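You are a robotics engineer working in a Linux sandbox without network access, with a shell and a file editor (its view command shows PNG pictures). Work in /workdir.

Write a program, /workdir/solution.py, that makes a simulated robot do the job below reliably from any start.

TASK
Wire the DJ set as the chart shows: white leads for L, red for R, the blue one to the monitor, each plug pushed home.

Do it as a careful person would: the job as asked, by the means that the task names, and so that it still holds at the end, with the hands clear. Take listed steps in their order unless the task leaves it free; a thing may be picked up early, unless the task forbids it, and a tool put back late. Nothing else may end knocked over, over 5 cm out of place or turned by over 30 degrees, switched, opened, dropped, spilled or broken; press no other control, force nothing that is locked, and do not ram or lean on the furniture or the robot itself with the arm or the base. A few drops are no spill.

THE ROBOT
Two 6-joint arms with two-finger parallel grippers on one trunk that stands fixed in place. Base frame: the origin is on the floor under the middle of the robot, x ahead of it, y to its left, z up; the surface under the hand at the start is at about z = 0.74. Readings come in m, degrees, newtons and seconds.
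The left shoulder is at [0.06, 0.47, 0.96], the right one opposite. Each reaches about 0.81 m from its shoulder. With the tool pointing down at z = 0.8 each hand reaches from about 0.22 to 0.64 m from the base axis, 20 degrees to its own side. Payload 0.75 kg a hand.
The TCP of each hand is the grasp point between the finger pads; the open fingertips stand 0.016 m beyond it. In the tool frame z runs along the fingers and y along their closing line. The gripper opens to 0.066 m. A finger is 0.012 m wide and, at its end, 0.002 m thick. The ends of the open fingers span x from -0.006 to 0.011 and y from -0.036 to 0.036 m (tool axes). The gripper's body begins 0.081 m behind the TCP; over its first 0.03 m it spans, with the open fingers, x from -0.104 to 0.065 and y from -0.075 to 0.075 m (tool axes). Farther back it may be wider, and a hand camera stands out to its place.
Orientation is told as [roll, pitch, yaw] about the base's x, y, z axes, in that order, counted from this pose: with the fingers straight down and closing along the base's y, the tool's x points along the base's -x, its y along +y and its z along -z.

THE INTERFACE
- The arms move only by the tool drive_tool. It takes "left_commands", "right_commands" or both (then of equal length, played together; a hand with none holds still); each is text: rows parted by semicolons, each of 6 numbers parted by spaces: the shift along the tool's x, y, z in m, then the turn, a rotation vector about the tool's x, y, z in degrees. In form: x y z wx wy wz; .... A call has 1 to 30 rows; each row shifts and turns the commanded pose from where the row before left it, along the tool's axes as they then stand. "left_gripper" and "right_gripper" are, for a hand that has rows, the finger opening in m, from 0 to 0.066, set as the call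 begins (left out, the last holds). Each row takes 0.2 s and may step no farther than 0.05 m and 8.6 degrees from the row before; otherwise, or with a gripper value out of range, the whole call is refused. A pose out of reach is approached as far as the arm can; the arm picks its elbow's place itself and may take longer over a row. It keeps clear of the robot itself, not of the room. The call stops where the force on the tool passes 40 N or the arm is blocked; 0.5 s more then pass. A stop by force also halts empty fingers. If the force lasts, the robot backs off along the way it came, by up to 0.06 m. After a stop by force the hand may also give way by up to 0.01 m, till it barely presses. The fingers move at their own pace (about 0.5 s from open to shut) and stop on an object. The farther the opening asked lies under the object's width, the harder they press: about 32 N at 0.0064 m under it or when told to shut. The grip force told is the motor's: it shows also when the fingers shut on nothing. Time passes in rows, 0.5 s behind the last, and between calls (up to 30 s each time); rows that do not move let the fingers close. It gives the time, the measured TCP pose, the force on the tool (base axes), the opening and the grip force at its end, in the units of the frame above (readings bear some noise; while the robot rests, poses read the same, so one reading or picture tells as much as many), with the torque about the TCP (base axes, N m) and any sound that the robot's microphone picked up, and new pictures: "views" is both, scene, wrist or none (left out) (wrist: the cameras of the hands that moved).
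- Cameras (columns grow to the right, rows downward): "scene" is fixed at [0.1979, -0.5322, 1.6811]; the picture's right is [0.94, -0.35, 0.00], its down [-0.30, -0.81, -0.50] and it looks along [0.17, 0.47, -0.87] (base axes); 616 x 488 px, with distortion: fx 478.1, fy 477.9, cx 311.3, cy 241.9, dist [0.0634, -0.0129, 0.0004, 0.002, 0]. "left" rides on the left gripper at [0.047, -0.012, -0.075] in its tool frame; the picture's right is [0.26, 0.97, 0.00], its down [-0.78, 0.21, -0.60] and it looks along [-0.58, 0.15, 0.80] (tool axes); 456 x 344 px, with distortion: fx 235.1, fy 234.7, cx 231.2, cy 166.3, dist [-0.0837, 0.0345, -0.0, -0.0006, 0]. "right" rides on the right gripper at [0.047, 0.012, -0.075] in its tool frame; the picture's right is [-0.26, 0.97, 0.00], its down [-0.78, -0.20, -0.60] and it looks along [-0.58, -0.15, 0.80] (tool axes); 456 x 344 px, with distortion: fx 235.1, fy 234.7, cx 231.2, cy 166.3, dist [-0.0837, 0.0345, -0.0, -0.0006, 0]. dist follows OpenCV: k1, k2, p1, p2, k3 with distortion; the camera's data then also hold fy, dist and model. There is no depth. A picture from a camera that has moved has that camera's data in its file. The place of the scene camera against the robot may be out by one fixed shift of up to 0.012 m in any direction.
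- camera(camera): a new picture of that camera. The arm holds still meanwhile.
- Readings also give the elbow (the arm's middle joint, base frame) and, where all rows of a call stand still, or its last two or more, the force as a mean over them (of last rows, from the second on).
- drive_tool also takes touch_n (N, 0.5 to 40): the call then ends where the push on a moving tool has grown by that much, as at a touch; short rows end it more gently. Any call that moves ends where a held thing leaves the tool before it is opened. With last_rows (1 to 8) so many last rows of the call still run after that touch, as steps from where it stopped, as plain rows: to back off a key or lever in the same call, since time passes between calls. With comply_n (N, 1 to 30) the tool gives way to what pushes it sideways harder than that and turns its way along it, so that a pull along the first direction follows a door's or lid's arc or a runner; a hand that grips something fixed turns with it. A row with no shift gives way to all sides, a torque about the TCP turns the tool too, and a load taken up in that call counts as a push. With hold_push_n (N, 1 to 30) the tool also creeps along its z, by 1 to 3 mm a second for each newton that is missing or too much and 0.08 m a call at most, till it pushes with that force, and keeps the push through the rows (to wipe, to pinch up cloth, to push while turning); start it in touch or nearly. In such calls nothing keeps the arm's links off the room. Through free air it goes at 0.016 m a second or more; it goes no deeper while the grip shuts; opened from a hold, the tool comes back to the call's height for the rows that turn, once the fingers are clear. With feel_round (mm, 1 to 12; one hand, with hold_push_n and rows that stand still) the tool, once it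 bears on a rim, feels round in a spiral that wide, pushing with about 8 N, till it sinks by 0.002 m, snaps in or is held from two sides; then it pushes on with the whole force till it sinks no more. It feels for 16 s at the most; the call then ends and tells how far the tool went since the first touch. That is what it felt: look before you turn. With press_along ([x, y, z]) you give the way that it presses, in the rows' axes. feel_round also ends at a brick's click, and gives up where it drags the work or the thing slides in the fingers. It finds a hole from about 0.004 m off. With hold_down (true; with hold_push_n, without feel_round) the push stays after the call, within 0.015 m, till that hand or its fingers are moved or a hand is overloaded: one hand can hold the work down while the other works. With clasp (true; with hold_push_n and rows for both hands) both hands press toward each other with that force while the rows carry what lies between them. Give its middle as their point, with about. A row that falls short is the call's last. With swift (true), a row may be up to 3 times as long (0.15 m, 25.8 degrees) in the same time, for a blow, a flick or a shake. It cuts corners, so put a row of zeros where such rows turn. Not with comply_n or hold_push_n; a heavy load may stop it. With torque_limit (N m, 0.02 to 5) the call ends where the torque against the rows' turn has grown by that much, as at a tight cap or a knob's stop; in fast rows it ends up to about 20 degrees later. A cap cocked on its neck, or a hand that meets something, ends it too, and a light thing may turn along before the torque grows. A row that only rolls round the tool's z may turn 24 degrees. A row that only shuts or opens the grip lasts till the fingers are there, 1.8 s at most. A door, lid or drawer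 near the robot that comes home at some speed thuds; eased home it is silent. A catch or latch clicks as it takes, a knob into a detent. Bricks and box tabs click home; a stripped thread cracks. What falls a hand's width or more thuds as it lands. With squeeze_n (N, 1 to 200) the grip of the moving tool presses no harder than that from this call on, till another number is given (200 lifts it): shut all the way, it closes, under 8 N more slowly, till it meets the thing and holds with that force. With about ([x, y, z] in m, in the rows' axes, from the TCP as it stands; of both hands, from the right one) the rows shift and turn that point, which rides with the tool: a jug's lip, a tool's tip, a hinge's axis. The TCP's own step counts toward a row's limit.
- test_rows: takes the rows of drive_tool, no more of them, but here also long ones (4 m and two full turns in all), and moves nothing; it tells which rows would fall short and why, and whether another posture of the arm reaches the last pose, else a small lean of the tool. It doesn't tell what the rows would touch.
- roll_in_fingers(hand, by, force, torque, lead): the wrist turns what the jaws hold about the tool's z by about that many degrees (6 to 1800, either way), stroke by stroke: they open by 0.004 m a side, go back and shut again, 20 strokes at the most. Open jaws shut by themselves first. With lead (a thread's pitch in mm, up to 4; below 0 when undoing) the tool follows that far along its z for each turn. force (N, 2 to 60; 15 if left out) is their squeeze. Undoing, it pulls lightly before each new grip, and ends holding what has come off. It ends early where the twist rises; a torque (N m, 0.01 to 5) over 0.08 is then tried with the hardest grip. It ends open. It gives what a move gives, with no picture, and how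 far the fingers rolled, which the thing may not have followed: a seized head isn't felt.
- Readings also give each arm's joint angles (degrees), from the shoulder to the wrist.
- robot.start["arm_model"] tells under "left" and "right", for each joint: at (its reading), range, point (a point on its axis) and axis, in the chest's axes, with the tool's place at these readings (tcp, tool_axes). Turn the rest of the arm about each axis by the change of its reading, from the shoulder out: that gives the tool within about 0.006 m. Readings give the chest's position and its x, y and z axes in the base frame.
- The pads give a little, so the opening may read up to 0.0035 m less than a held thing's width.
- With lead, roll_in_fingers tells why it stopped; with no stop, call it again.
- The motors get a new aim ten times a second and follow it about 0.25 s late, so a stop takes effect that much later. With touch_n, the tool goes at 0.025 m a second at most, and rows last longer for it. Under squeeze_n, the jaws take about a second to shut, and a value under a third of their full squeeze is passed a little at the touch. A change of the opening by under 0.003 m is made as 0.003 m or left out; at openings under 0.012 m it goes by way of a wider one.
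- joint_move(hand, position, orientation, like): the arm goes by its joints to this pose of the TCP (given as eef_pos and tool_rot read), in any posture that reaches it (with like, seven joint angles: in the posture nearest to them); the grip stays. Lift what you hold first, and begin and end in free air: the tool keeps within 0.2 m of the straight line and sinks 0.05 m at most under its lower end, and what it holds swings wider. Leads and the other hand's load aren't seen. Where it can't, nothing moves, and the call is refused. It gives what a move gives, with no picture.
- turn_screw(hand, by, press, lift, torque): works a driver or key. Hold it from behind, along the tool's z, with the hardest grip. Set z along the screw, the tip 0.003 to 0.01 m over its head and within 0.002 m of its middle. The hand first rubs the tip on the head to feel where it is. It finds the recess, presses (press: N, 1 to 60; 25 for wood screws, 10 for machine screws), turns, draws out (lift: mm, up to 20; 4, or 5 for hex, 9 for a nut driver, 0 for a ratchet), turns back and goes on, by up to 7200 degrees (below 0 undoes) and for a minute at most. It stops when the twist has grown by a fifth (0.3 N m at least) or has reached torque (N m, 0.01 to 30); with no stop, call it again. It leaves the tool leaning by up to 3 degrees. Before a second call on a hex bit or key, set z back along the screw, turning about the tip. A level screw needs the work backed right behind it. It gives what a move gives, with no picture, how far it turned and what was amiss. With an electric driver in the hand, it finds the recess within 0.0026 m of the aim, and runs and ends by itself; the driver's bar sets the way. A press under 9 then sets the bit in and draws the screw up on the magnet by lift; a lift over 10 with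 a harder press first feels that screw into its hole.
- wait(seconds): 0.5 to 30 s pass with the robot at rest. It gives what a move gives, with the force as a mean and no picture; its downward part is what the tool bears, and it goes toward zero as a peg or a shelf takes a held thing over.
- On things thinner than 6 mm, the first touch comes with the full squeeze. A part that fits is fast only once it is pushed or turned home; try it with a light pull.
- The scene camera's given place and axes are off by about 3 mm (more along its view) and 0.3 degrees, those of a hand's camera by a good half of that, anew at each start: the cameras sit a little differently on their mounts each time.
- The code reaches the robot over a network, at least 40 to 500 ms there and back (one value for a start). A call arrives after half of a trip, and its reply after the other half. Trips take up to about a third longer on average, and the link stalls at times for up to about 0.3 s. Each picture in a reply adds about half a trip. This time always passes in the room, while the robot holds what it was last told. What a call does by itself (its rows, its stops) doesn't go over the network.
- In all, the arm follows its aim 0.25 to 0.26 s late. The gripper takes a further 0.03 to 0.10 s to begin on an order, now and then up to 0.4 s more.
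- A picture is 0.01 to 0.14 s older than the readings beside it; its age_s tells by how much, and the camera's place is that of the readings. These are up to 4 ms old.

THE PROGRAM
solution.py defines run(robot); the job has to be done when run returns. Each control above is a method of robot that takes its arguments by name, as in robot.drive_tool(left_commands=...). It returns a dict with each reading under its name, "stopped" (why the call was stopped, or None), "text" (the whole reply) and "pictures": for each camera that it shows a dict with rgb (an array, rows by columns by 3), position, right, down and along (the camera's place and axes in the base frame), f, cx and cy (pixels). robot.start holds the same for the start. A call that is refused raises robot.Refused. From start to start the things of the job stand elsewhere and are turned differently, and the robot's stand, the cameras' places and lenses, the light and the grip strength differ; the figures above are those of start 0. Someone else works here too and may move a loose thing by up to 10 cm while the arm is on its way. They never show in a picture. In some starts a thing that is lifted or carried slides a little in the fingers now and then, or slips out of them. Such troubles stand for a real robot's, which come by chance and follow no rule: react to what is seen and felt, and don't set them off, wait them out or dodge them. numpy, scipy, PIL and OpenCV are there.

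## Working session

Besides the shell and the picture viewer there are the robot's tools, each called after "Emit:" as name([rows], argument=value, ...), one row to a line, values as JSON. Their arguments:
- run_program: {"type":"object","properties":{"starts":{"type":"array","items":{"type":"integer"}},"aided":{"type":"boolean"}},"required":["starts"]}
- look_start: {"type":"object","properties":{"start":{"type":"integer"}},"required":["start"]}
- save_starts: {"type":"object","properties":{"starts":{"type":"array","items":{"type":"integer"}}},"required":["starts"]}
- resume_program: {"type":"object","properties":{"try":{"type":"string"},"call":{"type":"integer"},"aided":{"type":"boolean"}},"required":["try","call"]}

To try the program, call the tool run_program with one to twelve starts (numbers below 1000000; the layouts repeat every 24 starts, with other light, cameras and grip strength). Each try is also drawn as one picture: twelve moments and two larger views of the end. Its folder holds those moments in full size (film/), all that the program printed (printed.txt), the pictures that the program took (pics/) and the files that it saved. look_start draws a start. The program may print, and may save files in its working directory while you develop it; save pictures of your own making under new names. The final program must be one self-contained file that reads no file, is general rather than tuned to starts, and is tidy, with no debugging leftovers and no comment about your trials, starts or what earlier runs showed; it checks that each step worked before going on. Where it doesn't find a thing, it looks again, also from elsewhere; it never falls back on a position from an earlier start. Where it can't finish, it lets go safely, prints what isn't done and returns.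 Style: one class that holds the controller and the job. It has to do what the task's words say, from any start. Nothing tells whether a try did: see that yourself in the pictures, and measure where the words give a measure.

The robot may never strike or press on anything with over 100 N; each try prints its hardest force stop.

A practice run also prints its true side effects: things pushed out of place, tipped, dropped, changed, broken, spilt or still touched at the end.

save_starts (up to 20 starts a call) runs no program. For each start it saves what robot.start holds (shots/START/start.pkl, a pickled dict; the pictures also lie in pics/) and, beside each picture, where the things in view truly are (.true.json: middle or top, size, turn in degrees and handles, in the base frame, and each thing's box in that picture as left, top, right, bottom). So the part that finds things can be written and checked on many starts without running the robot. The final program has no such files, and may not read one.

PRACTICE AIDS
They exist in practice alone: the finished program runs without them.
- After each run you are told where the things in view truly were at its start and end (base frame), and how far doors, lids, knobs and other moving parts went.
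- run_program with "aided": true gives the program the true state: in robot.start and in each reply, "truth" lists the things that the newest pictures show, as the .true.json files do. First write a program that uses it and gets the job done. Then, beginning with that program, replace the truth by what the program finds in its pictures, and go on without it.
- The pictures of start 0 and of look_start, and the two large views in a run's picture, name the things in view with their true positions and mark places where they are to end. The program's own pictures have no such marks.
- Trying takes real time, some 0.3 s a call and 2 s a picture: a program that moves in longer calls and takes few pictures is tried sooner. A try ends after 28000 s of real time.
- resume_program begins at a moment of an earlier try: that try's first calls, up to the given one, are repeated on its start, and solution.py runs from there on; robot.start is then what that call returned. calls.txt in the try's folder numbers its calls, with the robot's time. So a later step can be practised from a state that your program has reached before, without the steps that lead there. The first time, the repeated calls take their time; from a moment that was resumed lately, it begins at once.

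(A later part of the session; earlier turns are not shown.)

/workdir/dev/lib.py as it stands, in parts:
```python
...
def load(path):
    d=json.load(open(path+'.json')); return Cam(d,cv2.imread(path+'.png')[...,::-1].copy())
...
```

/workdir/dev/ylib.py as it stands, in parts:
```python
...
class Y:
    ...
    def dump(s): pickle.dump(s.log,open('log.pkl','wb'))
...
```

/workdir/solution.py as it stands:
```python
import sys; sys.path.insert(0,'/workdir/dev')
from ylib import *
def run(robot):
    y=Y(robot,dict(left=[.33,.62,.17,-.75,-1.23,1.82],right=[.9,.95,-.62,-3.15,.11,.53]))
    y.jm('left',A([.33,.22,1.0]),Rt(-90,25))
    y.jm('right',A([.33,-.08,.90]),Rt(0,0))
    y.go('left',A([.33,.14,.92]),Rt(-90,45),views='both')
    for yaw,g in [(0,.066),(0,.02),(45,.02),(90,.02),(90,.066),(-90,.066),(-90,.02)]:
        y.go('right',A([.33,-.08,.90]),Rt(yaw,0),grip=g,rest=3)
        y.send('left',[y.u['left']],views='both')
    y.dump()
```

View /workdir/v/a.png

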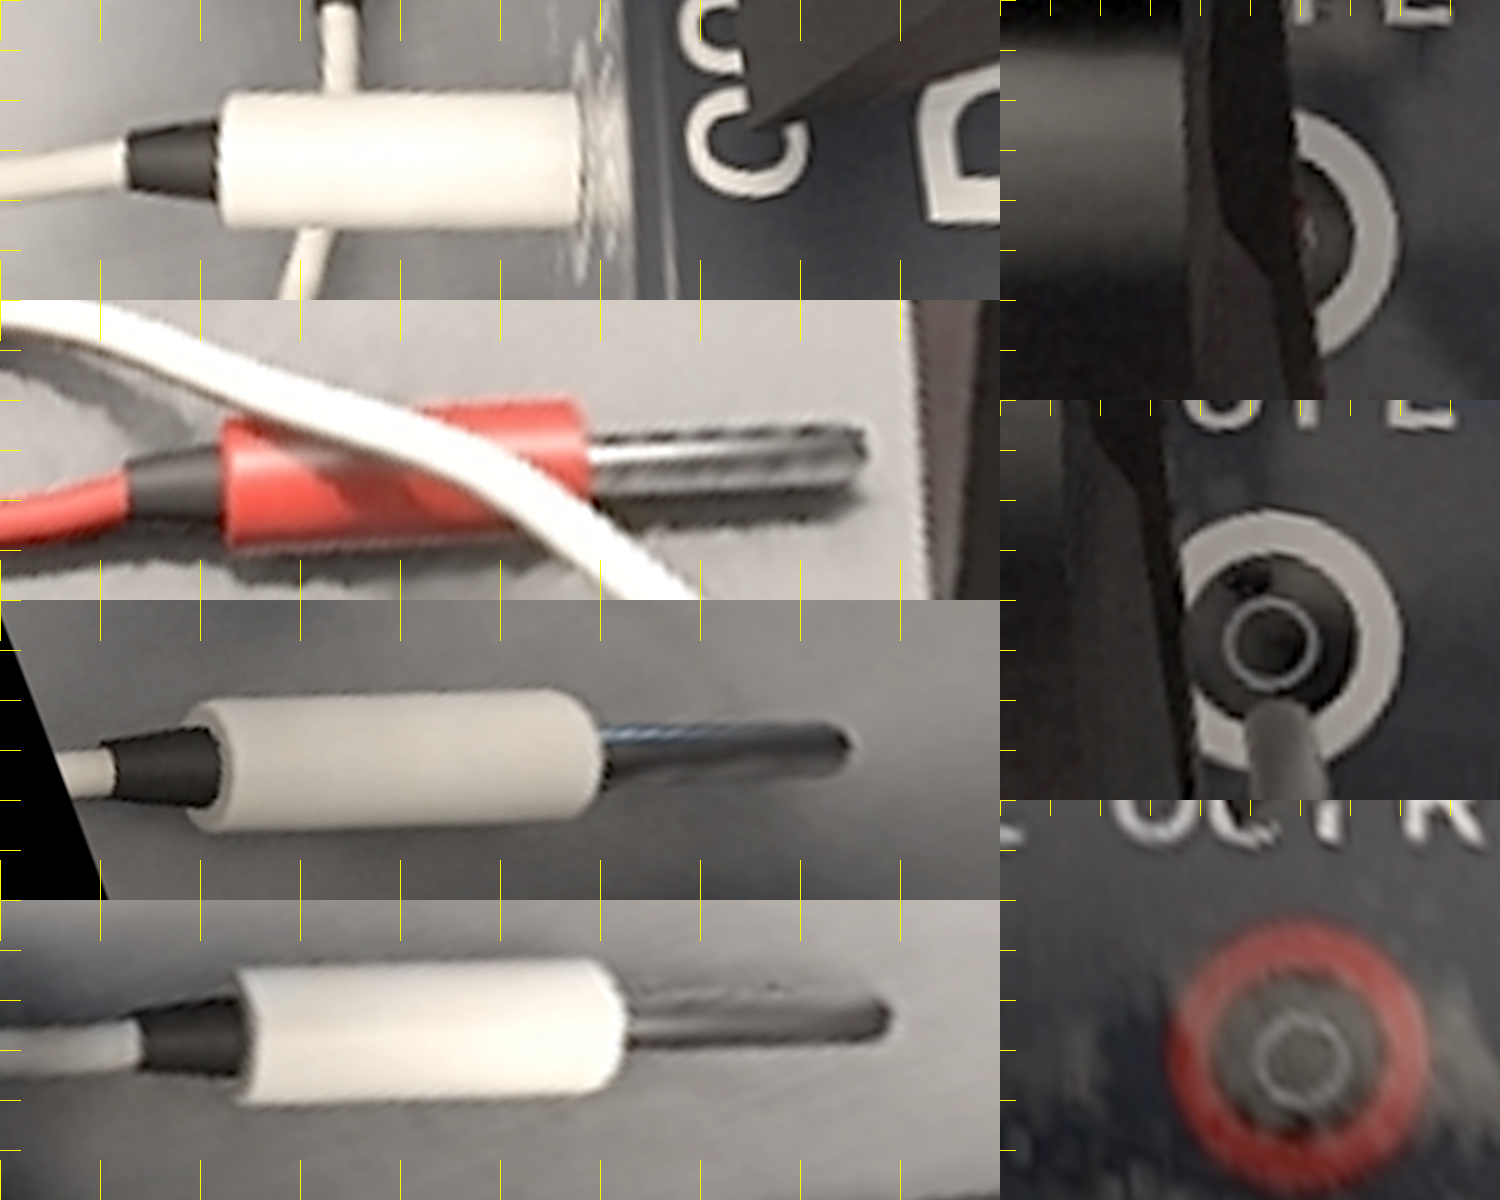

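```bash
mkdir -p /workdir/src; cd /workdir/src; cat > 00_head.py <<'E'
"""Wire a DJ set: seven leads, fourteen plugs, two arms.

The hand cameras find the sockets and the plugs and calibrate the arms on them.  Each lead is
taken by one plug and drawn along, which shows its other plug and brings that within reach.
Each plug is measured in the fingers, lined up with its socket and pushed until it snaps home.
Lengths are in m, forces in N, angles in radians unless a name says degrees.
"""
import itertools
from types import SimpleNamespace as Record

import cv2
import numpy as np
from scipy.optimize import least_squares, linear_sum_assignment
from scipy.spatial.transform import Rotation

SIDES = ("left", "right")
OUTWARD = {"left": 1, "right": -1}
OTHER = {"left": "right", "right": "left"}
COLOURS = ("white", "red", "blue")
X, Y, Z = np.eye(3)
DEG = np.pi / 180
FINGERS_DOWN = np.diag([-1.0, 1.0, -1.0])

TABLE = 0.74
SOCKET_HEIGHT = 0.785
RING_INNER, RING_OUTER = 0.009, 0.0134
# Name: colour, unit, place along the row from the mixer's middle (to the left).
SOCKETS = {
    "MONITOR IN": ("blue", "monitor", 0.388),
    "DECK A OUT L": ("white", "deck A", 0.2665),
    "DECK A OUT R": ("red", "deck A", 0.2215),
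    "CH 1 L": ("white", "mixer", 0.135),
    "CH 1 R": ("red", "mixer", 0.09),
    "BOOTH": ("blue", "mixer", 0.045),
    "MAIN L": ("white", "mixer", 0.0),
    "MAIN R": ("red", "mixer", -0.045),
    "CH 2 L": ("white", "mixer", -0.09),
    "CH 2 R": ("red", "mixer", -0.135),
    "DECK B OUT L": ("white", "deck B", -0.2215),
    "DECK B OUT R": ("red", "deck B", -0.2665),
    "AMP IN L": ("white", "amp", -0.3715),
    "AMP IN R": ("red", "amp", -0.4165),
}
# The chart: each lead's left and right socket.
CHART = (
    ("DECK A OUT L", "CH 1 L"), ("DECK A OUT R", "CH 1 R"),
    ("CH 2 L", "DECK B OUT L"), ("CH 2 R", "DECK B OUT R"),
    ("MAIN L", "AMP IN L"), ("MAIN R", "AMP IN R"),
    ("MONITOR IN", "BOOTH"),
)

# A plug along its axis, from the middle of its coloured body toward the tip.
CONE_END, BODY_HALF, PIN_TIP = -0.0275, 0.018, 0.046
BODY_RADIUS, PIN_RADIUS = 0.0066, 0.0031
LEAD_LENGTH = 0.55

# Joints from the shoulder out: stiffness (N m / rad), play from friction, sag, limits.
STIFFNESS = np.array([2.1, 4.5, 5.7, 2.0, 3.4, 2.0]) / DEG
PLAY = np.array([0.17, 1.0, 0.55, 0.3, 0.35, 0.2]) * DEG
SAG = np.array([0.0, -1.0, -0.2, 0.0, 0.0, 0.0]) * DEG
LOWEST = np.array([-110, -80, 12, -105, 14, -168]) * DEG
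HIGHEST = np.array([110, 67, 165, 105, 122, 168]) * DEG


def unit(v):
    return v / np.linalg.norm(v, axis=-1, keepdims=True)


def norm(v):
    return np.linalg.norm(v, axis=-1)


def turn(vector):
    """The rotation matrix of a rotation vector."""
    return cv2.Rodrigues(np.asarray(vector, float))[0]


def turn_of(matrix):
    """The rotation vector of a rotation matrix."""
    return Rotation.from_matrix(matrix).as_rotvec()


def level(heading):
    """The level unit vector with this heading."""
    return np.array([np.cos(heading), np.sin(heading), 0.0])


def heading_of(v):
    return np.arctan2(v[1], v[0])


def attitude(heading, tilt, roll=0.0):
    """Tool axes over a level plug: fingers tilted toward its tip, then rolled round it."""
    return turn(Z * heading) @ turn(X * roll) @ turn(-Y * tilt) @ FINGERS_DOWN


class Wiring:
    """The controller of both arms and the job."""

    def __init__(self, robot):
        self.robot = robot
        self.reply = robot.start
        self.arms = {side: self.build_arm(side) for side in SIDES}
        for side in SIDES:
            self.arms[side].command = self.joints(side)
        self.sockets = {}
        self.plugs = []

E
cat > 10_motion.py <<'E'
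    # ---- Kinematics ----

    def build_arm(self, side):
        model = self.robot.start["arm_model"][side]
        used = [0, 1, 3, 4, 5, 6]
        chest = np.array(self.robot.start["chest position"])
        q = np.radians(model["at"])[used]
        points, axes = np.array(model["point"])[used] + chest, np.array(model["axis"])[used]
        shoulder, elbow, wrist = points[1], points[2], points[4]
        tool = Rotation.from_matrix(np.array(model["tool_axes"]).T).as_matrix()
        signs = np.sign([axes[0, 2], 1, 1, axes[3] @ (wrist - elbow), 1, axes[5] @ tool[:, 2]])
        frames = self.frames(q * signs)
        picture = self.robot.start["pictures"][side]
        place, rotation = self.read_pose(side)
        camera = rotation.T @ np.column_stack([picture[k] for k in ("right", "down", "along")])
        return Record(
            signs=signs, shoulder=shoulder, upper=frames[1].T @ (elbow - shoulder),
            fore=norm(wrist - elbow), hand=tool.T @ (model["tcp"] + chest - wrist),
            flange=frames[5].T @ tool,
            mount=(rotation.T @ (picture["position"] - place), Rotation.from_matrix(camera).as_matrix()),
            offset=np.zeros(6), mount_shift=np.zeros(3), mount_turn=np.zeros(3),
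            sag=SAG.copy(), play=PLAY.copy(), command=None, opening=0.066, held=None)

    @staticmethod
    def frames(a):
        """The axes of the links for the signed joint angles a."""
        steps = (Z * a[0], Y * a[1], Y * (a[2] - np.pi / 2), X * a[3], Y * a[4], X * a[5])
        return list(itertools.accumulate(map(turn, steps), np.matmul))

    def forward(self, side, q, jacobian=False):
        arm = self.arms[side]
        f = self.frames(q * arm.signs)
        elbow = arm.shoulder + f[1] @ arm.upper
        wrist = elbow + f[2][:, 0] * arm.fore
        rotation = f[5] @ arm.flange
        place = wrist + rotation @ arm.hand
        if not jacobian:
            return place, rotation
        axes = np.array([m[:, k] for m, k in zip(f, (2, 1, 1, 0, 1, 0))]) * arm.signs[:, None]
        pivots = np.array([arm.shoulder, arm.shoulder, elbow, wrist, wrist, wrist])
        return np.vstack([np.cross(axes, place - pivots).T, axes.T])

    def inverse(self, side, place, rotation, near=None):
        """Joint angles for a pose, in the posture nearest to near; short of it if out of reach."""
        arm = self.arms[side]
        reach = place - rotation @ arm.hand - arm.shoulder
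        upper, span = norm(arm.upper), norm(reach)
        bend = np.arccos(np.clip((span**2 - upper**2 - arm.fore**2) / (2 * upper * arm.fore), -1, 1))
        lean = (np.arctan2(norm(reach[:2]), reach[2])
                - np.arctan2(arm.fore * np.sin(bend), upper + arm.fore * np.cos(bend)))
        kink = np.arctan2(arm.upper[0], arm.upper[2])
        base = [heading_of(reach), lean - kink, bend + kink]
        m = self.frames(base + [0, 0, 0])[2].T @ rotation @ arm.flange.T
        wrist = np.array([np.arctan2(m[1, 0], -m[2, 0]), np.arccos(np.clip(m[0, 0], -1, 1)),
                          np.arctan2(m[0, 1], m[0, 2])])
        q = np.r_[base, wrist] * arm.signs
        if near is None:
            return q
        flipped = q * [1, 1, 1, 1, -1, 1] + [0, 0, 0, np.pi, 0, np.pi]
        options = [near + (o - near + np.pi) % (2 * np.pi) - np.pi for o in (q, flipped)]
        return min(options, key=lambda o: norm(o - near))

    def read_pose(self, side):
        rotation = Rotation.from_euler("xyz", self.reply[side + "_tool_rot"], degrees=True).as_matrix()
        return np.array(self.reply[side + "_eef_pos"]), rotation @ FINGERS_DOWN

    def joints(self, side):
        near = np.radians(self.reply[side + "_joint angles"])[[0, 1, 3, 4, 5, 6]]
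        return self.inverse(side, *self.read_pose(side), near)

    def pose(self, side):
        """The calibrated pose of the tool."""
        return self.forward(side, self.joints(side) + self.arms[side].offset)

    def solve(self, side, place, rotation):
        """The joint readings at which the tool truly has this pose."""
        return self.inverse(side, np.asarray(place, float), rotation) - self.arms[side].offset

    def margin(self, side, place, rotation):
        """How far the joints stay from their limits and singular postures, in degrees."""
        q = self.solve(side, place, rotation)
        room = np.minimum(q - LOWEST, HIGHEST - q) / DEG
        room[2] -= 22
        return room.min()

    # ---- Motion ----

    def route(self, side, goals, step):
        """Joint readings along straight lines of the tool through the goal poses."""
        offset = self.arms[side].offset
        q, path = self.joints(side), []
        for place, rotation in goals:
            goal, begin = self.solve(side, place, rotation), q
            start, end = self.forward(side, begin + offset)[0], self.forward(side, goal + offset)[0]
            count = int(max(norm(end - start) / step, np.abs(goal - begin).max() / (7 * DEG))) + 1
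            for share in np.arange(1, count + 1) / count:
                q = begin + (goal - begin) * share
                for _ in range(3):
                    miss = start + (end - start) * share - self.forward(side, q + offset)[0]
                    lever = self.forward(side, q + offset, True)[:3, :3]
                    q = q + np.r_[np.linalg.solve(lever.T @ lever + 1e-4 * np.eye(3), lever.T @ miss), 0, 0, 0]
                path.append(q)
        return path

    def lead_ahead(self, side, path):
        """Commands that make the soft joints follow a path, and each joint's last direction."""
        arm = self.arms[side]
        before = self.joints(side)
        lead = np.clip((arm.command - before - arm.sag) / arm.play, -1, 1)
        commands, run = [], np.zeros(6)
        for q in path:
            change = q - before
            run = np.where(run * change > 0, run + change, change)
            lead = np.clip(lead + change / (0.03 * DEG), -1, 1)
            commands.append(q + arm.sag + arm.play * lead)
            before = q
        return commands, run

    def rows(self, side, commands):
        """The commands as (row text, command) pairs, each within the limits of a row."""
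        rows, last = [], self.arms[side].command
        place, rotation = self.forward(side, last)
        waiting = list(commands)
        while waiting:
            new_place, new_rotation = self.forward(side, waiting[0])
            shift, twist = rotation.T @ (new_place - place), turn_of(rotation.T @ new_rotation) / DEG
            if norm(shift) > 0.049 or norm(twist) > 8.4:
                waiting.insert(0, (last + waiting[0]) / 2)
                continue
            last, place, rotation = waiting.pop(0), new_place, new_rotation
            rows.append((" ".join(f"{v:.6f}" for v in (*shift, *twist)), last))
        return rows

    def send(self, commands, opening=None, look=False, **options):
        """Play joint commands on one or both arms; True if nothing stopped them."""
        rows = {side: self.rows(side, c) for side, c in commands.items()}
        count = max(map(len, rows.values()))
        for side, own in rows.items():
            own += [("0 0 0 0 0 0", own[-1][1])] * (count - len(own))
            if opening is not None:
                self.arms[side].opening = options[side + "_gripper"] = opening
        for first in range(0, count, 30):
            parts = {side: own[first:first + 30] for side, own in rows.items()}
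            texts = {side + "_commands": ";".join(text for text, _ in part) for side, part in parts.items()}
            if look and first + 30 >= count:
                options["views"] = "wrist"
            self.reply = self.robot.drive_tool(**texts, **options)
            rebased = "measured one" in self.reply["text"]
            for side, part in parts.items():
                self.arms[side].command = self.joints(side) if rebased else part[-1][1]
            if self.reply["stopped"]:
                return False
        return True

    def move(self, goals, step=0.04, **options):
        """Move one or both tools through poses in free air, learning the joints' sag and play."""
        plans = {side: self.lead_ahead(side, self.route(side, poses, step)) for side, poses in goals.items()}
        if not self.send({side: plan[0] + plan[0][-1:] for side, plan in plans.items()}, **options):
            return False
        for side, (_, run) in plans.items():
            arm = self.arms[side]
            sense = np.sign(run) * (np.abs(run) > 0.25 * DEG)
            surprise = arm.command - self.joints(side) - arm.sag - arm.play * sense
            surprise = np.clip(surprise, -0.6 * DEG, 0.6 * DEG) * np.abs(sense)
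            arm.sag += 0.5 * surprise
            arm.play = np.clip(arm.play + 0.2 * surprise * sense, 0.3 * PLAY, 2.5 * PLAY)
        return True

E
cat > /workdir/dev/build.py <<'E'
import glob,sys
src=''.join(open(f).read() for f in sorted(glob.glob('/workdir/src/[0-9]*.py')))
open('/workdir/dev/core.py','w').write(src)
tail=open(sys.argv[1]).read() if len(sys.argv)>1 else ''
open('/workdir/solution.py','w').write(src+tail)
E
cat > /workdir/dev/t5.py <<'E'
from core import *
import pickle
np.set_printoptions(suppress=True,linewidth=200,precision=2)
for s in (0,12):
    s0=pickle.load(open(f'/workdir/shots/{s}/start.pkl','rb')); w=Wiring(Record(start=s0))
    for h in SIDES:
        a=w.arms[h]; print(a.signs,a.shoulder,a.upper*1000,a.fore,a.hand*1000,a.flange.round(3).tolist(),a.mount[0]*1000)
        q=w.joints(h); print(q/DEG,s0[h+'_joint angles'],(w.forward(h,q)[0]-w.read_pose(h)[0])*1000)
for x,y,z,hd,t in [(.33,.10,.92,0,20),(.33,.26,.92,0,15),(.35,.44,.95,0,5),(.33,.08,1,0,-20),(.33,.23,1,0,-20),(.33,.38,1,0,-20),(.33,.53,1,0,-20),(.35,.3,.92,80,15),(.35,.25,.92,-70,15),(.36,.15,.9,40,20),(.36,.40,.92,-40,10)]:
    print((x,y,z,hd,t),w.solve('left',np.array([x,y,z]),attitude(hd*DEG,t*DEG))/DEG,w.solve('right',np.array([x,-y,z]),attitude(-hd*DEG,t*DEG))/DEG)
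E
cd /workdir/dev; python3 build.py; python3 t5.py
```

```text
[-1.  1.  1. -1.  1. -1.] [0.06 0.47 0.96] [ 59.56  -0.   300.  ] 0.2999732488072895 [  0.08  -0.02 199.72] [[0.001, 0.0, 1.0], [-0.001, 1.0, -0.0], [-1.0, -0.001, 0.001]] [ 47.46 -12.31 -75.72]
[52.41 19.19 71.87  0.07 89.76 52.36] [52.4, 19.2, 0.0, 71.8, 0.1, 89.8, 52.3] [-0. -0. -0.]
[1. 1. 1. 1. 1. 1.] [ 0.06 -0.47  0.96] [ 59.54  -0.   299.96] 0.3000586276046733 [  0.16  -0.05 199.71] [[0.001, -0.0, 1.0], [0.001, 1.0, 0.0], [-1.0, 0.001, 0.001]] [ 48.03  12.59 -75.05]
[40.96  9.22 85.43  0.13 85.96 40.8 ] [41.0, 9.2, 0.0, 85.5, 0.1, 85.9, 40.9] [ 0. -0. -0.]
[-1.  1.  1. -1.  1. -1.] [0.06 0.47 0.96] [ 59.54   0.01 299.99] 0.29997801586116274 [  0.12  -0.08 199.71] [[0.001, 0.0, 1.0], [-0.001, 1.0, -0.0], [-1.0, -0.001, 0.001]] [ 46.9  -12.72 -75.59]
[59.7   9.18 71.64  0.13 99.84 59.57] [59.7, 9.1, 0.0, 71.7, 0.2, 99.8, 59.6] [ 0.01  0.01 -0.  ]
[1. 1. 1. 1. 1. 1.] [ 0.06 -0.47  0.96] [ 59.57  -0.03 299.98] 0.30001368302129156 [  0.04  -0.02 199.72] [[0.001, 0.0, 1.0], [0.001, 1.0, -0.0], [-1.0, 0.001, 0.001]] [ 46.52  11.82 -75.  ]
[51.78 16.12 75.99 -0.02 88.63 51.73] [51.8, 16.1, 0.0, 76.1, 0.0, 88.6, 51.8] [ 0.02 -0.02 -0.  ]
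(0.33, 0.1, 0.92, 0, 20) [ 61.39  17.45  96.23 -20.64  58.18  71.06] [ 61.39  17.42  96.28 -20.66  58.16  71.08]
(0.33, 0.26, 0.92, 0, 15) [ 43.88  -3.13 123.07 -13.51  49.95  51.63] [ 43.87  -3.16 123.11 -13.52  49.94  51.64]
(0.35, 0.44, 0.95, 0, 5) [  6.28 -11.59 124.5   -0.61  62.17   6.49] [  6.26 -11.62 124.53  -0.61  62.16   6.48]
(0.33, 0.08, 1, 0, -20) [ 49.05  33.87  53.87  15.56 105.16  51.39] [ 49.05  33.82  53.94  15.55 105.13  51.38]
(0.33, 0.23, 1, 0, -20) [35.35 11.83 88.48 11.5  96.14 34.87] [35.34 11.79 88.52 11.5  96.13 34.87]
(0.33, 0.38, 1, 0, -20) [ 14.9   -0.09 104.05   5.08  95.45  14.46] [ 14.88  -0.12 104.08   5.08  95.44  14.46]
(0.33, 0.53, 1, 0, -20) [-10.05  -1.27 105.46  -3.45  95.57  -9.84] [-10.07  -1.3  105.48  -3.45  95.56  -9.85]
(0.35, 0.3, 0.92, 80, 15) [ 38.17   6.17 111.39 -13.99  70.18 123.78] [ 38.15   6.16 111.4  -14.01  70.18 123.77]
(0.35, 0.25, 0.92, -70, 15) [ 32.21   0.16 119.14  12.02  49.42 -44.78] [ 32.18   0.11 119.2   12.04  49.41 -44.81]
(0.36, 0.15, 0.9, 40, 20) [ 55.75  22.23  92.9  -21.42  68.4  104.28] [ 55.75  22.21  92.93 -21.43  68.39 104.29]
(0.36, 0.4, 0.92, -40, 10) [  9.92  -8.02 127.7    6.32  51.85 -33.68] [  9.89  -8.06 127.74   6.34  51.85 -33.71]
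```

```bash
cd /workdir/dev; cat > tail_survey.py <<'E'

import pickle
def run(robot):
    w=Wiring(robot); log=[robot.start]
    V=[(.33,.12,.92,0,20),(.36,.17,.9,40,20),(.35,.25,.92,-70,15),(.33,.28,.92,0,15),(.35,.44,.95,0,5),(.35,.33,.92,80,15),(.33,.53,1,0,-20),(.33,.38,1,0,-20),(.33,.23,1,0,-20),(.33,.08,1,0,-20)]
    W=[V[i] for i in (4,5,6,7,8,9,0,1,2,3)]
    W=[V[i] for i in (7,6,5,4,9,8,0,1,2,3)]
    def g(s,v): return [(np.array([v[0],v[1]*OUTWARD[s],v[2]]),attitude(v[3]*DEG*OUTWARD[s],v[4]*DEG))]
    for a,b in zip(V,W):
        q0={s:w.joints(s) for s in SIDES}
        ok=w.move({'left':g('left',a),'right':g('right',b)},look=True)
        r=w.reply; r['_u']={s:w.arms[s].command.copy() for s in SIDES}; r['_goal']={'left':g('left',a)[0],'right':g('right',b)[0]}; r['_sag']={s:(w.arms[s].sag.copy(),w.arms[s].play.copy()) for s in SIDES}
        log.append(r)
        if not ok: print(r['stopped'])
    pickle.dump(log,open('log.pkl','wb'))
E
python3 build.py tail_survey.py
```

```text
(no output)
```

Emit:
run_program(starts=[2,3,6,8,11,12,16,18,19,23], aided=true)

```text
start 2: the program ran to its end; ended at 38 s after 10 calls; force stops 0; side effects: none; picture: runs/011_start2/film.png
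truly, at the start (base frame, m): white lead middle [0.439, -0.157, 0.744]; white plug middle [0.495, 0.118, 0.747], turned -17.0 degrees; white plug middle [0.436, -0.438, 0.747], turned -178.0 degrees; red lead middle [0.462, -0.001, 0.743]; red plug middle [0.439, 0.281, 0.747], turned 178.0 degrees; red plug middle [0.478, -0.283, 0.747], turned -4.0 degrees; white lead middle [0.37, -0.062, 0.744]; white plug middle [0.371, 0.219, 0.747], turned 174.0 degrees; white plug middle [0.374, -0.346, 0.747], turned -1.0 degrees; red lead middle [0.377, 0.098, 0.743]; red plug middle [0.414, 0.377, 0.747], turned 169.0 degrees; red plug middle [0.348, -0.182, 0.747], turned 177.0 degrees; blue lead middle [0.328, -0.072, 0.744]; blue plug middle [0.397, 0.199, 0.752], turned -14.0 degrees; blue plug middle [0.319, -0.354, 0.747], turned 178.0 degrees; white lead middle [0.288, 0.053, 0.743]
truly, at the end (base frame, m): white lead middle [0.439, -0.157, 0.744]; white plug middle [0.495, 0.118, 0.747], turned -17.0 degrees; white plug middle [0.436, -0.438, 0.747], turned -178.0 degrees; red lead middle [0.462, -0.001, 0.743]; red plug middle [0.439, 0.281, 0.747], turned 178.0 degrees; red plug middle [0.478, -0.283, 0.747], turned -4.0 degrees; white lead middle [0.37, -0.062, 0.744]; white plug middle [0.371, 0.219, 0.747], turned 174.0 degrees; white plug middle [0.374, -0.346, 0.747], turned -1.0 degrees; red lead middle [0.377, 0.098, 0.743]; red plug middle [0.414, 0.377, 0.747], turned 169.0 degrees; red plug middle [0.348, -0.182, 0.747], turned 177.0 degrees; blue lead middle [0.328, -0.072, 0.744]; blue plug middle [0.397, 0.199, 0.752], turned -14.0 degrees; blue plug middle [0.319, -0.354, 0.747], turned 178.0 degrees; white lead middle [0.288, 0.053, 0.743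]

start 3: the program ran to its end; ended at 37 s after 10 calls; force stops 0; side effects: none; picture: runs/011_start3/film.png
truly, at the start (base frame, m): white lead middle [0.464, -0.063, 0.743]; white plug middle [0.471, 0.221, 0.747], turned 3.0 degrees; white plug middle [0.457, -0.347, 0.747], turned 4.0 degrees; red lead middle [0.494, 0.094, 0.743]; red plug middle [0.496, 0.379, 0.747], turned 172.0 degrees; red plug middle [0.495, -0.189, 0.747], turned 3.0 degrees; white lead middle [0.396, -0.029, 0.743]; white plug middle [0.403, 0.254, 0.747], turned 150.0 degrees; white plug middle [0.407, -0.313, 0.747], turned 9.0 degrees; red lead middle [0.356, 0.189, 0.743]; red plug middle [0.382, 0.471, 0.747], turned 172.0 degrees; red plug middle [0.345, -0.093, 0.747], turned 178.0 degrees; blue lead middle [0.3, 0.15, 0.743]; blue plug middle [0.298, 0.435, 0.747], turned 5.0 degrees; blue plug middle [0.3, -0.133, 0.747], turned 178.0 degrees; white lead middle [0.366, 0.082, 0.743]
truly, at the end (base frame, m): white lead middle [0.464, -0.063, 0.743]; white plug middle [0.471, 0.221, 0.747], turned 3.0 degrees; white plug middle [0.457, -0.347, 0.747], turned 4.0 degrees; red lead middle [0.494, 0.094, 0.743]; red plug middle [0.496, 0.379, 0.747], turned 172.0 degrees; red plug middle [0.495, -0.189, 0.747], turned 3.0 degrees; white lead middle [0.396, -0.029, 0.743]; white plug middle [0.403, 0.254, 0.747], turned 150.0 degrees; white plug middle [0.407, -0.313, 0.747], turned 9.0 degrees; red lead middle [0.356, 0.189, 0.743]; red plug middle [0.382, 0.471, 0.747], turned 172.0 degrees; red plug middle [0.345, -0.093, 0.747], turned 178.0 degrees; blue lead middle [0.3, 0.15, 0.743]; blue plug middle [0.298, 0.435, 0.747], turned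 5.0 degrees; blue plug middle [0.3, -0.133, 0.747], turned 178.0 degrees; white lead middle [0.366, 0.082, 0.743]

start 6: the program ran to its end; ended at 44 s after 10 calls; force stops 0; side effects: none; picture: runs/011_start6/film.png
truly, at the start (base frame, m): white lead middle [0.467, -0.045, 0.743]; white plug middle [0.47, 0.239, 0.747], turned 2.0 degrees; white plug middle [0.464, -0.329, 0.747], turned 6.0 degrees; red lead middle [0.415, 0.203, 0.743]; red plug middle [0.419, 0.487, 0.747], turned 179.0 degrees; red plug middle [0.413, -0.081, 0.747], turned -1.0 degrees; white lead middle [0.487, 0.148, 0.743]; white plug middle [0.48, 0.432, 0.747], turned 178.0 degrees; white plug middle [0.498, -0.136, 0.747], turned 4.0 degrees; red lead middle [0.365, 0.157, 0.745]; red plug middle [0.349, 0.435, 0.747], turned -1.0 degrees; red plug middle [0.487, -0.077, 0.753], turned -132.0 degrees; blue lead middle [0.32, 0.0, 0.743]; blue plug middle [0.301, 0.284, 0.747], turned 13.0 degrees; blue plug middle [0.343, -0.282, 0.747], turned -174.0 degrees; white lead middle [0.276, 0.122, 0.743]
truly, at the end (base frame, m): white lead middle [0.467, -0.045, 0.743]; white plug middle [0.47, 0.239, 0.747], turned 2.0 degrees; white plug middle [0.464, -0.329, 0.747], turned 6.0 degrees; red lead middle [0.415, 0.203, 0.743]; red plug middle [0.419, 0.487, 0.747], turned 179.0 degrees; red plug middle [0.413, -0.081, 0.747], turned -1.0 degrees; white lead middle [0.487, 0.148, 0.743]; white plug middle [0.48, 0.432, 0.747], turned 178.0 degrees; white plug middle [0.498, -0.136, 0.747], turned 4.0 degrees; red lead middle [0.365, 0.157, 0.745]; red plug middle [0.349, 0.435, 0.747], turned -1.0 degrees; red plug middle [0.487, -0.077, 0.753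], turned -132.0 degrees; blue lead middle [0.32, 0.0, 0.743]; blue plug middle [0.301, 0.284, 0.747], turned 13.0 degrees; blue plug middle [0.343, -0.282, 0.747], turned -174.0 degrees; white lead middle [0.276, 0.122, 0.743]

start 8: the program ran to its end; ended at 42 s after 10 calls; force stops 0; side effects: none; picture: runs/011_start8/film.png
truly, at the start (base frame, m): white lead middle [0.445, -0.106, 0.744]; white plug middle [0.467, 0.173, 0.747], turned -39.0 degrees; white plug middle [0.46, -0.388, 0.747], turned 178.0 degrees; red lead middle [0.475, 0.014, 0.743]; red plug middle [0.45, 0.297, 0.747], turned 147.0 degrees; red plug middle [0.517, -0.267, 0.747], turned 10.0 degrees; white lead middle [0.388, -0.093, 0.743]; white plug middle [0.391, 0.19, 0.747], turned 172.0 degrees; white plug middle [0.388, -0.378, 0.747], turned 6.0 degrees; red lead middle [0.349, 0.017, 0.743]; red plug middle [0.346, 0.3, 0.747], turned 176.0 degrees; red plug middle [0.374, -0.265, 0.747], turned -173.0 degrees; blue lead middle [0.315, -0.103, 0.744]; blue plug middle [0.273, 0.177, 0.747], turned -141.0 degrees; blue plug middle [0.342, -0.385, 0.747], turned 20.0 degrees; white lead middle [0.287, 0.02, 0.743]
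truly, at the end (base frame, m): white lead middle [0.445, -0.106, 0.744]; white plug middle [0.467, 0.173, 0.747], turned -39.0 degrees; white plug middle [0.46, -0.388, 0.747], turned 178.0 degrees; red lead middle [0.475, 0.014, 0.743]; red plug middle [0.45, 0.297, 0.747], turned 147.0 degrees; red plug middle [0.517, -0.267, 0.747], turned 10.0 degrees; white lead middle [0.388, -0.093, 0.743]; white plug middle [0.391, 0.19, 0.747], turned 172.0 degrees; white plug middle [0.388, -0.378, 0.747], turned 6.0 degrees; red lead middle [0.349, 0.017, 0.743]; red plug middle [0.346, 0.3, 0.747], turned 176.0 degrees; red plug middle [0.374, -0.265, 0.747], turned -173.0 degrees; blue lead middle [0.315, -0.103, 0.744]; blue plug middle [0.273, 0.177, 0.747], turned -141.0 degrees; blue plug middle [0.342, -0.385, 0.747], turned 20.0 degrees; white lead middle [0.287, 0.02, 0.743]

start 11: the program ran to its end; ended at 38 s after 10 calls; force stops 0; side effects: none; picture: runs/011_start11/film.png
truly, at the start (base frame, m): white lead middle [0.426, -0.103, 0.745]; white plug middle [0.311, 0.154, 0.747], turned -141.0 degrees; white plug middle [0.467, -0.379, 0.747], turned -3.0 degrees; red lead middle [0.395, 0.049, 0.743]; red plug middle [0.378, 0.333, 0.747], turned 172.0 degrees; red plug middle [0.413, -0.234, 0.747], turned 11.0 degrees; white lead middle [0.468, -0.019, 0.743]; white plug middle [0.436, 0.262, 0.747], turned 179.0 degrees; white plug middle [0.498, -0.301, 0.747], turned 12.0 degrees; red lead middle [0.444, -0.068, 0.744]; red plug middle [0.496, 0.209, 0.747], turned 168.0 degrees; red plug middle [0.407, -0.349, 0.747], turned -7.0 degrees; blue lead middle [0.319, -0.003, 0.743]; blue plug middle [0.322, 0.28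, 0.747], turned 8.0 degrees; blue plug middle [0.306, -0.284, 0.747], turned 173.0 degrees; white lead middle [0.281, 0.096, 0.743]
truly, at the end (base frame, m): white lead middle [0.426, -0.103, 0.745]; white plug middle [0.311, 0.154, 0.747], turned -141.0 degrees; white plug middle [0.467, -0.379, 0.747], turned -3.0 degrees; red lead middle [0.395, 0.049, 0.743]; red plug middle [0.378, 0.333, 0.747], turned 172.0 degrees; red plug middle [0.413, -0.234, 0.747], turned 11.0 degrees; white lead middle [0.468, -0.019, 0.743]; white plug middle [0.436, 0.262, 0.747], turned 179.0 degrees; white plug middle [0.498, -0.301, 0.747], turned 12.0 degrees; red lead middle [0.444, -0.068, 0.744]; red plug middle [0.496, 0.209, 0.747], turned 168.0 degrees; red plug middle [0.407, -0.349, 0.747], turned -7.0 degrees; blue lead middle [0.319, -0.003, 0.743]; blue plug middle [0.322, 0.28, 0.747], turned 8.0 degrees; blue plug middle [0.306, -0.284, 0.747], turned 173.0 degrees; white lead middle [0.281, 0.096, 0.743]

start 12: the program ran to its end; ended at 42 s after 10 calls; force stops 0; side effects: none; picture: runs/011_start12/film.png
truly, at the start (base frame, m): white lead middle [0.413, -0.022, 0.743]; white plug middle [0.407, 0.262, 0.747], turned 7.0 degrees; white plug middle [0.419, -0.306, 0.747], turned 6.0 degrees; red lead middle [0.382, 0.067, 0.745]; red plug middle [0.363, 0.347, 0.747], turned 1.0 degrees; red plug middle [0.371, -0.212, 0.747], turned 169.0 degrees; white lead middle [0.398, -0.127, 0.744]; white plug middle [0.399, 0.155, 0.748], turned -41.0 degrees; white plug middle [0.418, -0.411, 0.747], turned -177.0 degrees; red lead middle [0.303, 0.072, 0.743]; red plug middle [0.308, 0.356, 0.747], turned 174.0 degrees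; red plug middle [0.299, -0.212, 0.747], turned 175.0 degrees; blue lead middle [0.232, -0.058, 0.743]; blue plug middle [0.243, 0.225, 0.747], turned 3.0 degrees; blue plug middle [0.213, -0.34, 0.747], turned 176.0 degrees; white lead middle [0.209, 0.079, 0.746]
truly, at the end (base frame, m): white lead middle [0.413, -0.022, 0.743]; white plug middle [0.407, 0.262, 0.747], turned 7.0 degrees; white plug middle [0.419, -0.306, 0.747], turned 6.0 degrees; red lead middle [0.382, 0.067, 0.745]; red plug middle [0.363, 0.347, 0.747], turned 1.0 degrees; red plug middle [0.371, -0.212, 0.747], turned 169.0 degrees; white lead middle [0.398, -0.127, 0.744]; white plug middle [0.399, 0.155, 0.748], turned -41.0 degrees; white plug middle [0.418, -0.411, 0.747], turned -177.0 degrees; red lead middle [0.303, 0.072, 0.743]; red plug middle [0.308, 0.356, 0.747], turned 174.0 degrees; red plug middle [0.299, -0.212, 0.747], turned 175.0 degrees; blue lead middle [0.232, -0.058, 0.743]; blue plug middle [0.243, 0.225, 0.747], turned 3.0 degrees; white lead middle [0.209, 0.079, 0.746]; white plug middle [0.21, 0.361, 0.747], turned 1.0 degrees

start 16: the program ran to its end; ended at 38 s after 10 calls; force stops 0; side effects: none; picture: runs/011_start16/film.png
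truly, at the start (base frame, m): white lead middle [0.482, -0.093, 0.743]; white plug middle [0.484, 0.191, 0.747], turned 4.0 degrees; white plug middle [0.48, -0.377, 0.747], turned 4.0 degrees; red lead middle [0.409, 0.063, 0.743]; red plug middle [0.407, 0.348, 0.747], turned 171.0 degrees; red plug middle [0.413, -0.22, 0.747], turned 4.0 degrees; white lead middle [0.369, -0.095, 0.743]; white plug middle [0.377, 0.188, 0.747], turned 174.0 degrees; white plug middle [0.362, -0.38, 0.747], turned 2.0 degrees; red lead middle [0.334, 0.045, 0.745]; red plug middle [0.345, 0.326, 0.747], turned 2.0 degrees; red plug middle [0.232, -0.207, 0.747], turned 153.0 degrees; blue lead middle [0.317, -0.06, 0.743]; blue plug middle [0.31, 0.225, 0.747], turned 5.0 degrees; blue plug middle [0.321, -0.343, 0.747], turned 179.0 degrees; white lead middle [0.29, 0.043, 0.744]
truly, at the end (base frame, m): white lead middle [0.482, -0.093, 0.743]; white plug middle [0.484, 0.191, 0.747], turned 4.0 degrees; white plug middle [0.48, -0.377, 0.747], turned 4.0 degrees; red lead middle [0.409, 0.063, 0.743]; red plug middle [0.413, -0.22, 0.747], turned 4.0 degrees; white lead middle [0.369, -0.095, 0.743]; white plug middle [0.377, 0.188, 0.747], turned 174.0 degrees; white plug middle [0.362, -0.38, 0.747], turned 2.0 degrees; red lead middle [0.334, 0.045, 0.745]; red plug middle [0.345, 0.326, 0.747], turned 2.0 degrees; red plug middle [0.232, -0.207, 0.747], turned 153.0 degrees; blue lead middle [0.317, -0.06, 0.743]; blue plug middle [0.31, 0.225, 0.747], turned 5.0 degrees; blue plug middle [0.321, -0.343, 0.747], turned 179.0 degrees; white lead middle [0.29, 0.043, 0.744]; white plug middle [0.285, 0.327, 0.747], turned 0.0 degrees

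start 18: the program ran to its end; ended at 42 s after 10 calls; force stops 0; side effects: none; picture: runs/011_start18/film.png
truly, at the start (base frame, m): white lead middle [0.533, 0.137, 0.743]; white plug middle [0.524, 0.421, 0.747], turned 7.0 degrees; white plug middle [0.542, -0.146, 0.747], turned 4.0 degrees; red lead middle [0.475, 0.134, 0.743]; red plug middle [0.484, 0.418, 0.747], turned 170.0 degrees; red plug middle [0.467, -0.149, 0.747], turned 3.0 degrees; white lead middle [0.493, 0.056, 0.745]; white plug middle [0.372, 0.304, 0.747], turned -149.0 degrees; white plug middle [0.517, -0.216, 0.747], turned -11.0 degrees; red lead middle [0.429, 0.191, 0.743]; red plug middle [0.444, 0.473, 0.747], turned 173.0 degrees; red plug middle [0.45, -0.09, 0.747], turned -172.0 degrees; blue lead middle [0.385, 0.006, 0.743]; blue plug middle [0.356, 0.289, 0.747], turned 11.0 degrees; blue plug middle [0.407, -0.276, 0.747], turned -177.0 degrees; white lead middle [0.324, 0.098, 0.743]
truly, at the end (base frame, m): white lead middle [0.533, 0.137, 0.743]; white plug middle [0.524, 0.421, 0.747], turned 7.0 degrees; white plug middle [0.542, -0.146, 0.747], turned 4.0 degrees; red lead middle [0.475, 0.134, 0.743]; red plug middle [0.484, 0.418, 0.747], turned 170.0 degrees; red plug middle [0.467, -0.149, 0.747], turned 3.0 degrees; white lead middle [0.493, 0.056, 0.745]; white plug middle [0.372, 0.304, 0.747], turned -149.0 degrees; white plug middle [0.517, -0.216, 0.747], turned -11.0 degrees; red lead middle [0.429, 0.191, 0.743]; red plug middle [0.444, 0.473, 0.747], turned 173.0 degrees; red plug middle [0.45, -0.09, 0.747], turned -172.0 degrees; blue lead middle [0.385, 0.006, 0.743]; blue plug middle [0.356, 0.289, 0.747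], turned 11.0 degrees; blue plug middle [0.407, -0.276, 0.747], turned -177.0 degrees; white lead middle [0.324, 0.098, 0.743]

start 19: the program ran to its end; ended at 36 s after 10 calls; force stops 0; side effects: none; picture: runs/011_start19/film.png
truly, at the start (base frame, m): white lead middle [0.462, 0.062, 0.744]; white plug middle [0.459, 0.346, 0.747], turned -175.0 degrees; white plug middle [0.459, -0.223, 0.747], turned 1.0 degrees; red lead middle [0.446, 0.168, 0.743]; red plug middle [0.388, 0.447, 0.747], turned -179.0 degrees; red plug middle [0.499, -0.111, 0.747], turned 11.0 degrees; white lead middle [0.402, -0.087, 0.743]; white plug middle [0.32, 0.173, 0.752], turned 91.0 degrees; white plug middle [0.402, -0.367, 0.747], turned 35.0 degrees; red lead middle [0.35, 0.098, 0.743]; red plug middle [0.346, 0.382, 0.747], turned 175.0 degrees; red plug middle [0.354, -0.186, 0.747], turned 176.0 degrees; blue lead middle [0.31, 0.101, 0.743]; blue plug middle [0.312, 0.386, 0.747], turned 2.0 degrees; blue plug middle [0.306, -0.182, 0.747], turned 177.0 degrees; white lead middle [0.298, 0.139, 0.745]
truly, at the end (base frame, m): white lead middle [0.462, 0.062, 0.744]; white plug middle [0.459, 0.346, 0.747], turned -175.0 degrees; white plug middle [0.459, -0.223, 0.747], turned 1.0 degrees; red lead middle [0.446, 0.168, 0.743]; red plug middle [0.388, 0.447, 0.747], turned -179.0 degrees; red plug middle [0.499, -0.111, 0.747], turned 11.0 degrees; white lead middle [0.402, -0.087, 0.743]; white plug middle [0.32, 0.173, 0.752], turned 91.0 degrees; white plug middle [0.402, -0.367, 0.747], turned 35.0 degrees; red lead middle [0.35, 0.098, 0.743]; red plug middle [0.346, 0.382, 0.747], turned 175.0 degrees; red plug middle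 [0.354, -0.186, 0.747], turned 176.0 degrees; blue lead middle [0.31, 0.101, 0.743]; blue plug middle [0.312, 0.386, 0.747], turned 2.0 degrees; blue plug middle [0.306, -0.182, 0.747], turned 177.0 degrees; white lead middle [0.298, 0.139, 0.745]

start 23: the program ran to its end; ended at 37 s after 10 calls; force stops 0; side effects: none; picture: runs/011_start23/film.png
truly, at the start (base frame, m): white lead middle [0.469, 0.123, 0.746]; white plug middle [0.503, 0.381, 0.747], turned -36.0 degrees; white plug middle [0.51, -0.151, 0.747], turned 178.0 degrees; red lead middle [0.449, 0.265, 0.744]; red plug middle [0.433, 0.549, 0.747], turned 5.0 degrees; red plug middle [0.465, -0.018, 0.751], turned -162.0 degrees; white lead middle [0.475, 0.046, 0.743]; white plug middle [0.543, 0.322, 0.747], turned 131.0 degrees; white plug middle [0.416, -0.232, 0.747], turned -2.0 degrees; red lead middle [0.4, 0.147, 0.743]; red plug middle [0.392, 0.431, 0.747], turned 176.0 degrees; red plug middle [0.409, -0.137, 0.747], turned 177.0 degrees; blue lead middle [0.361, 0.068, 0.743]; blue plug middle [0.356, 0.352, 0.747], turned 5.0 degrees; blue plug middle [0.364, -0.216, 0.747], turned 179.0 degrees; white lead middle [0.323, 0.186, 0.743]
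truly, at the end (base frame, m): white lead middle [0.469, 0.123, 0.746]; white plug middle [0.503, 0.381, 0.747], turned -36.0 degrees; white plug middle [0.51, -0.151, 0.747], turned 178.0 degrees; red lead middle [0.449, 0.265, 0.744]; red plug middle [0.433, 0.549, 0.747], turned 5.0 degrees; red plug middle [0.465, -0.018, 0.751], turned -162.0 degrees; white lead middle [0.475, 0.046, 0.743]; white plug middle [0.543, 0.322, 0.747], turned 131.0 degrees; white plug middle [0.416, -0.232, 0.747], turned -2.0 degrees; red lead middle [0.4, 0.147, 0.743]; red plug middle [0.392, 0.431, 0.747], turned 176.0 degrees; red plug middle [0.409, -0.137, 0.747], turned 177.0 degrees; blue lead middle [0.361, 0.068, 0.743]; blue plug middle [0.356, 0.352, 0.747], turned 5.0 degrees; blue plug middle [0.364, -0.216, 0.747], turned 179.0 degrees; white lead middle [0.323, 0.186, 0.743]
```

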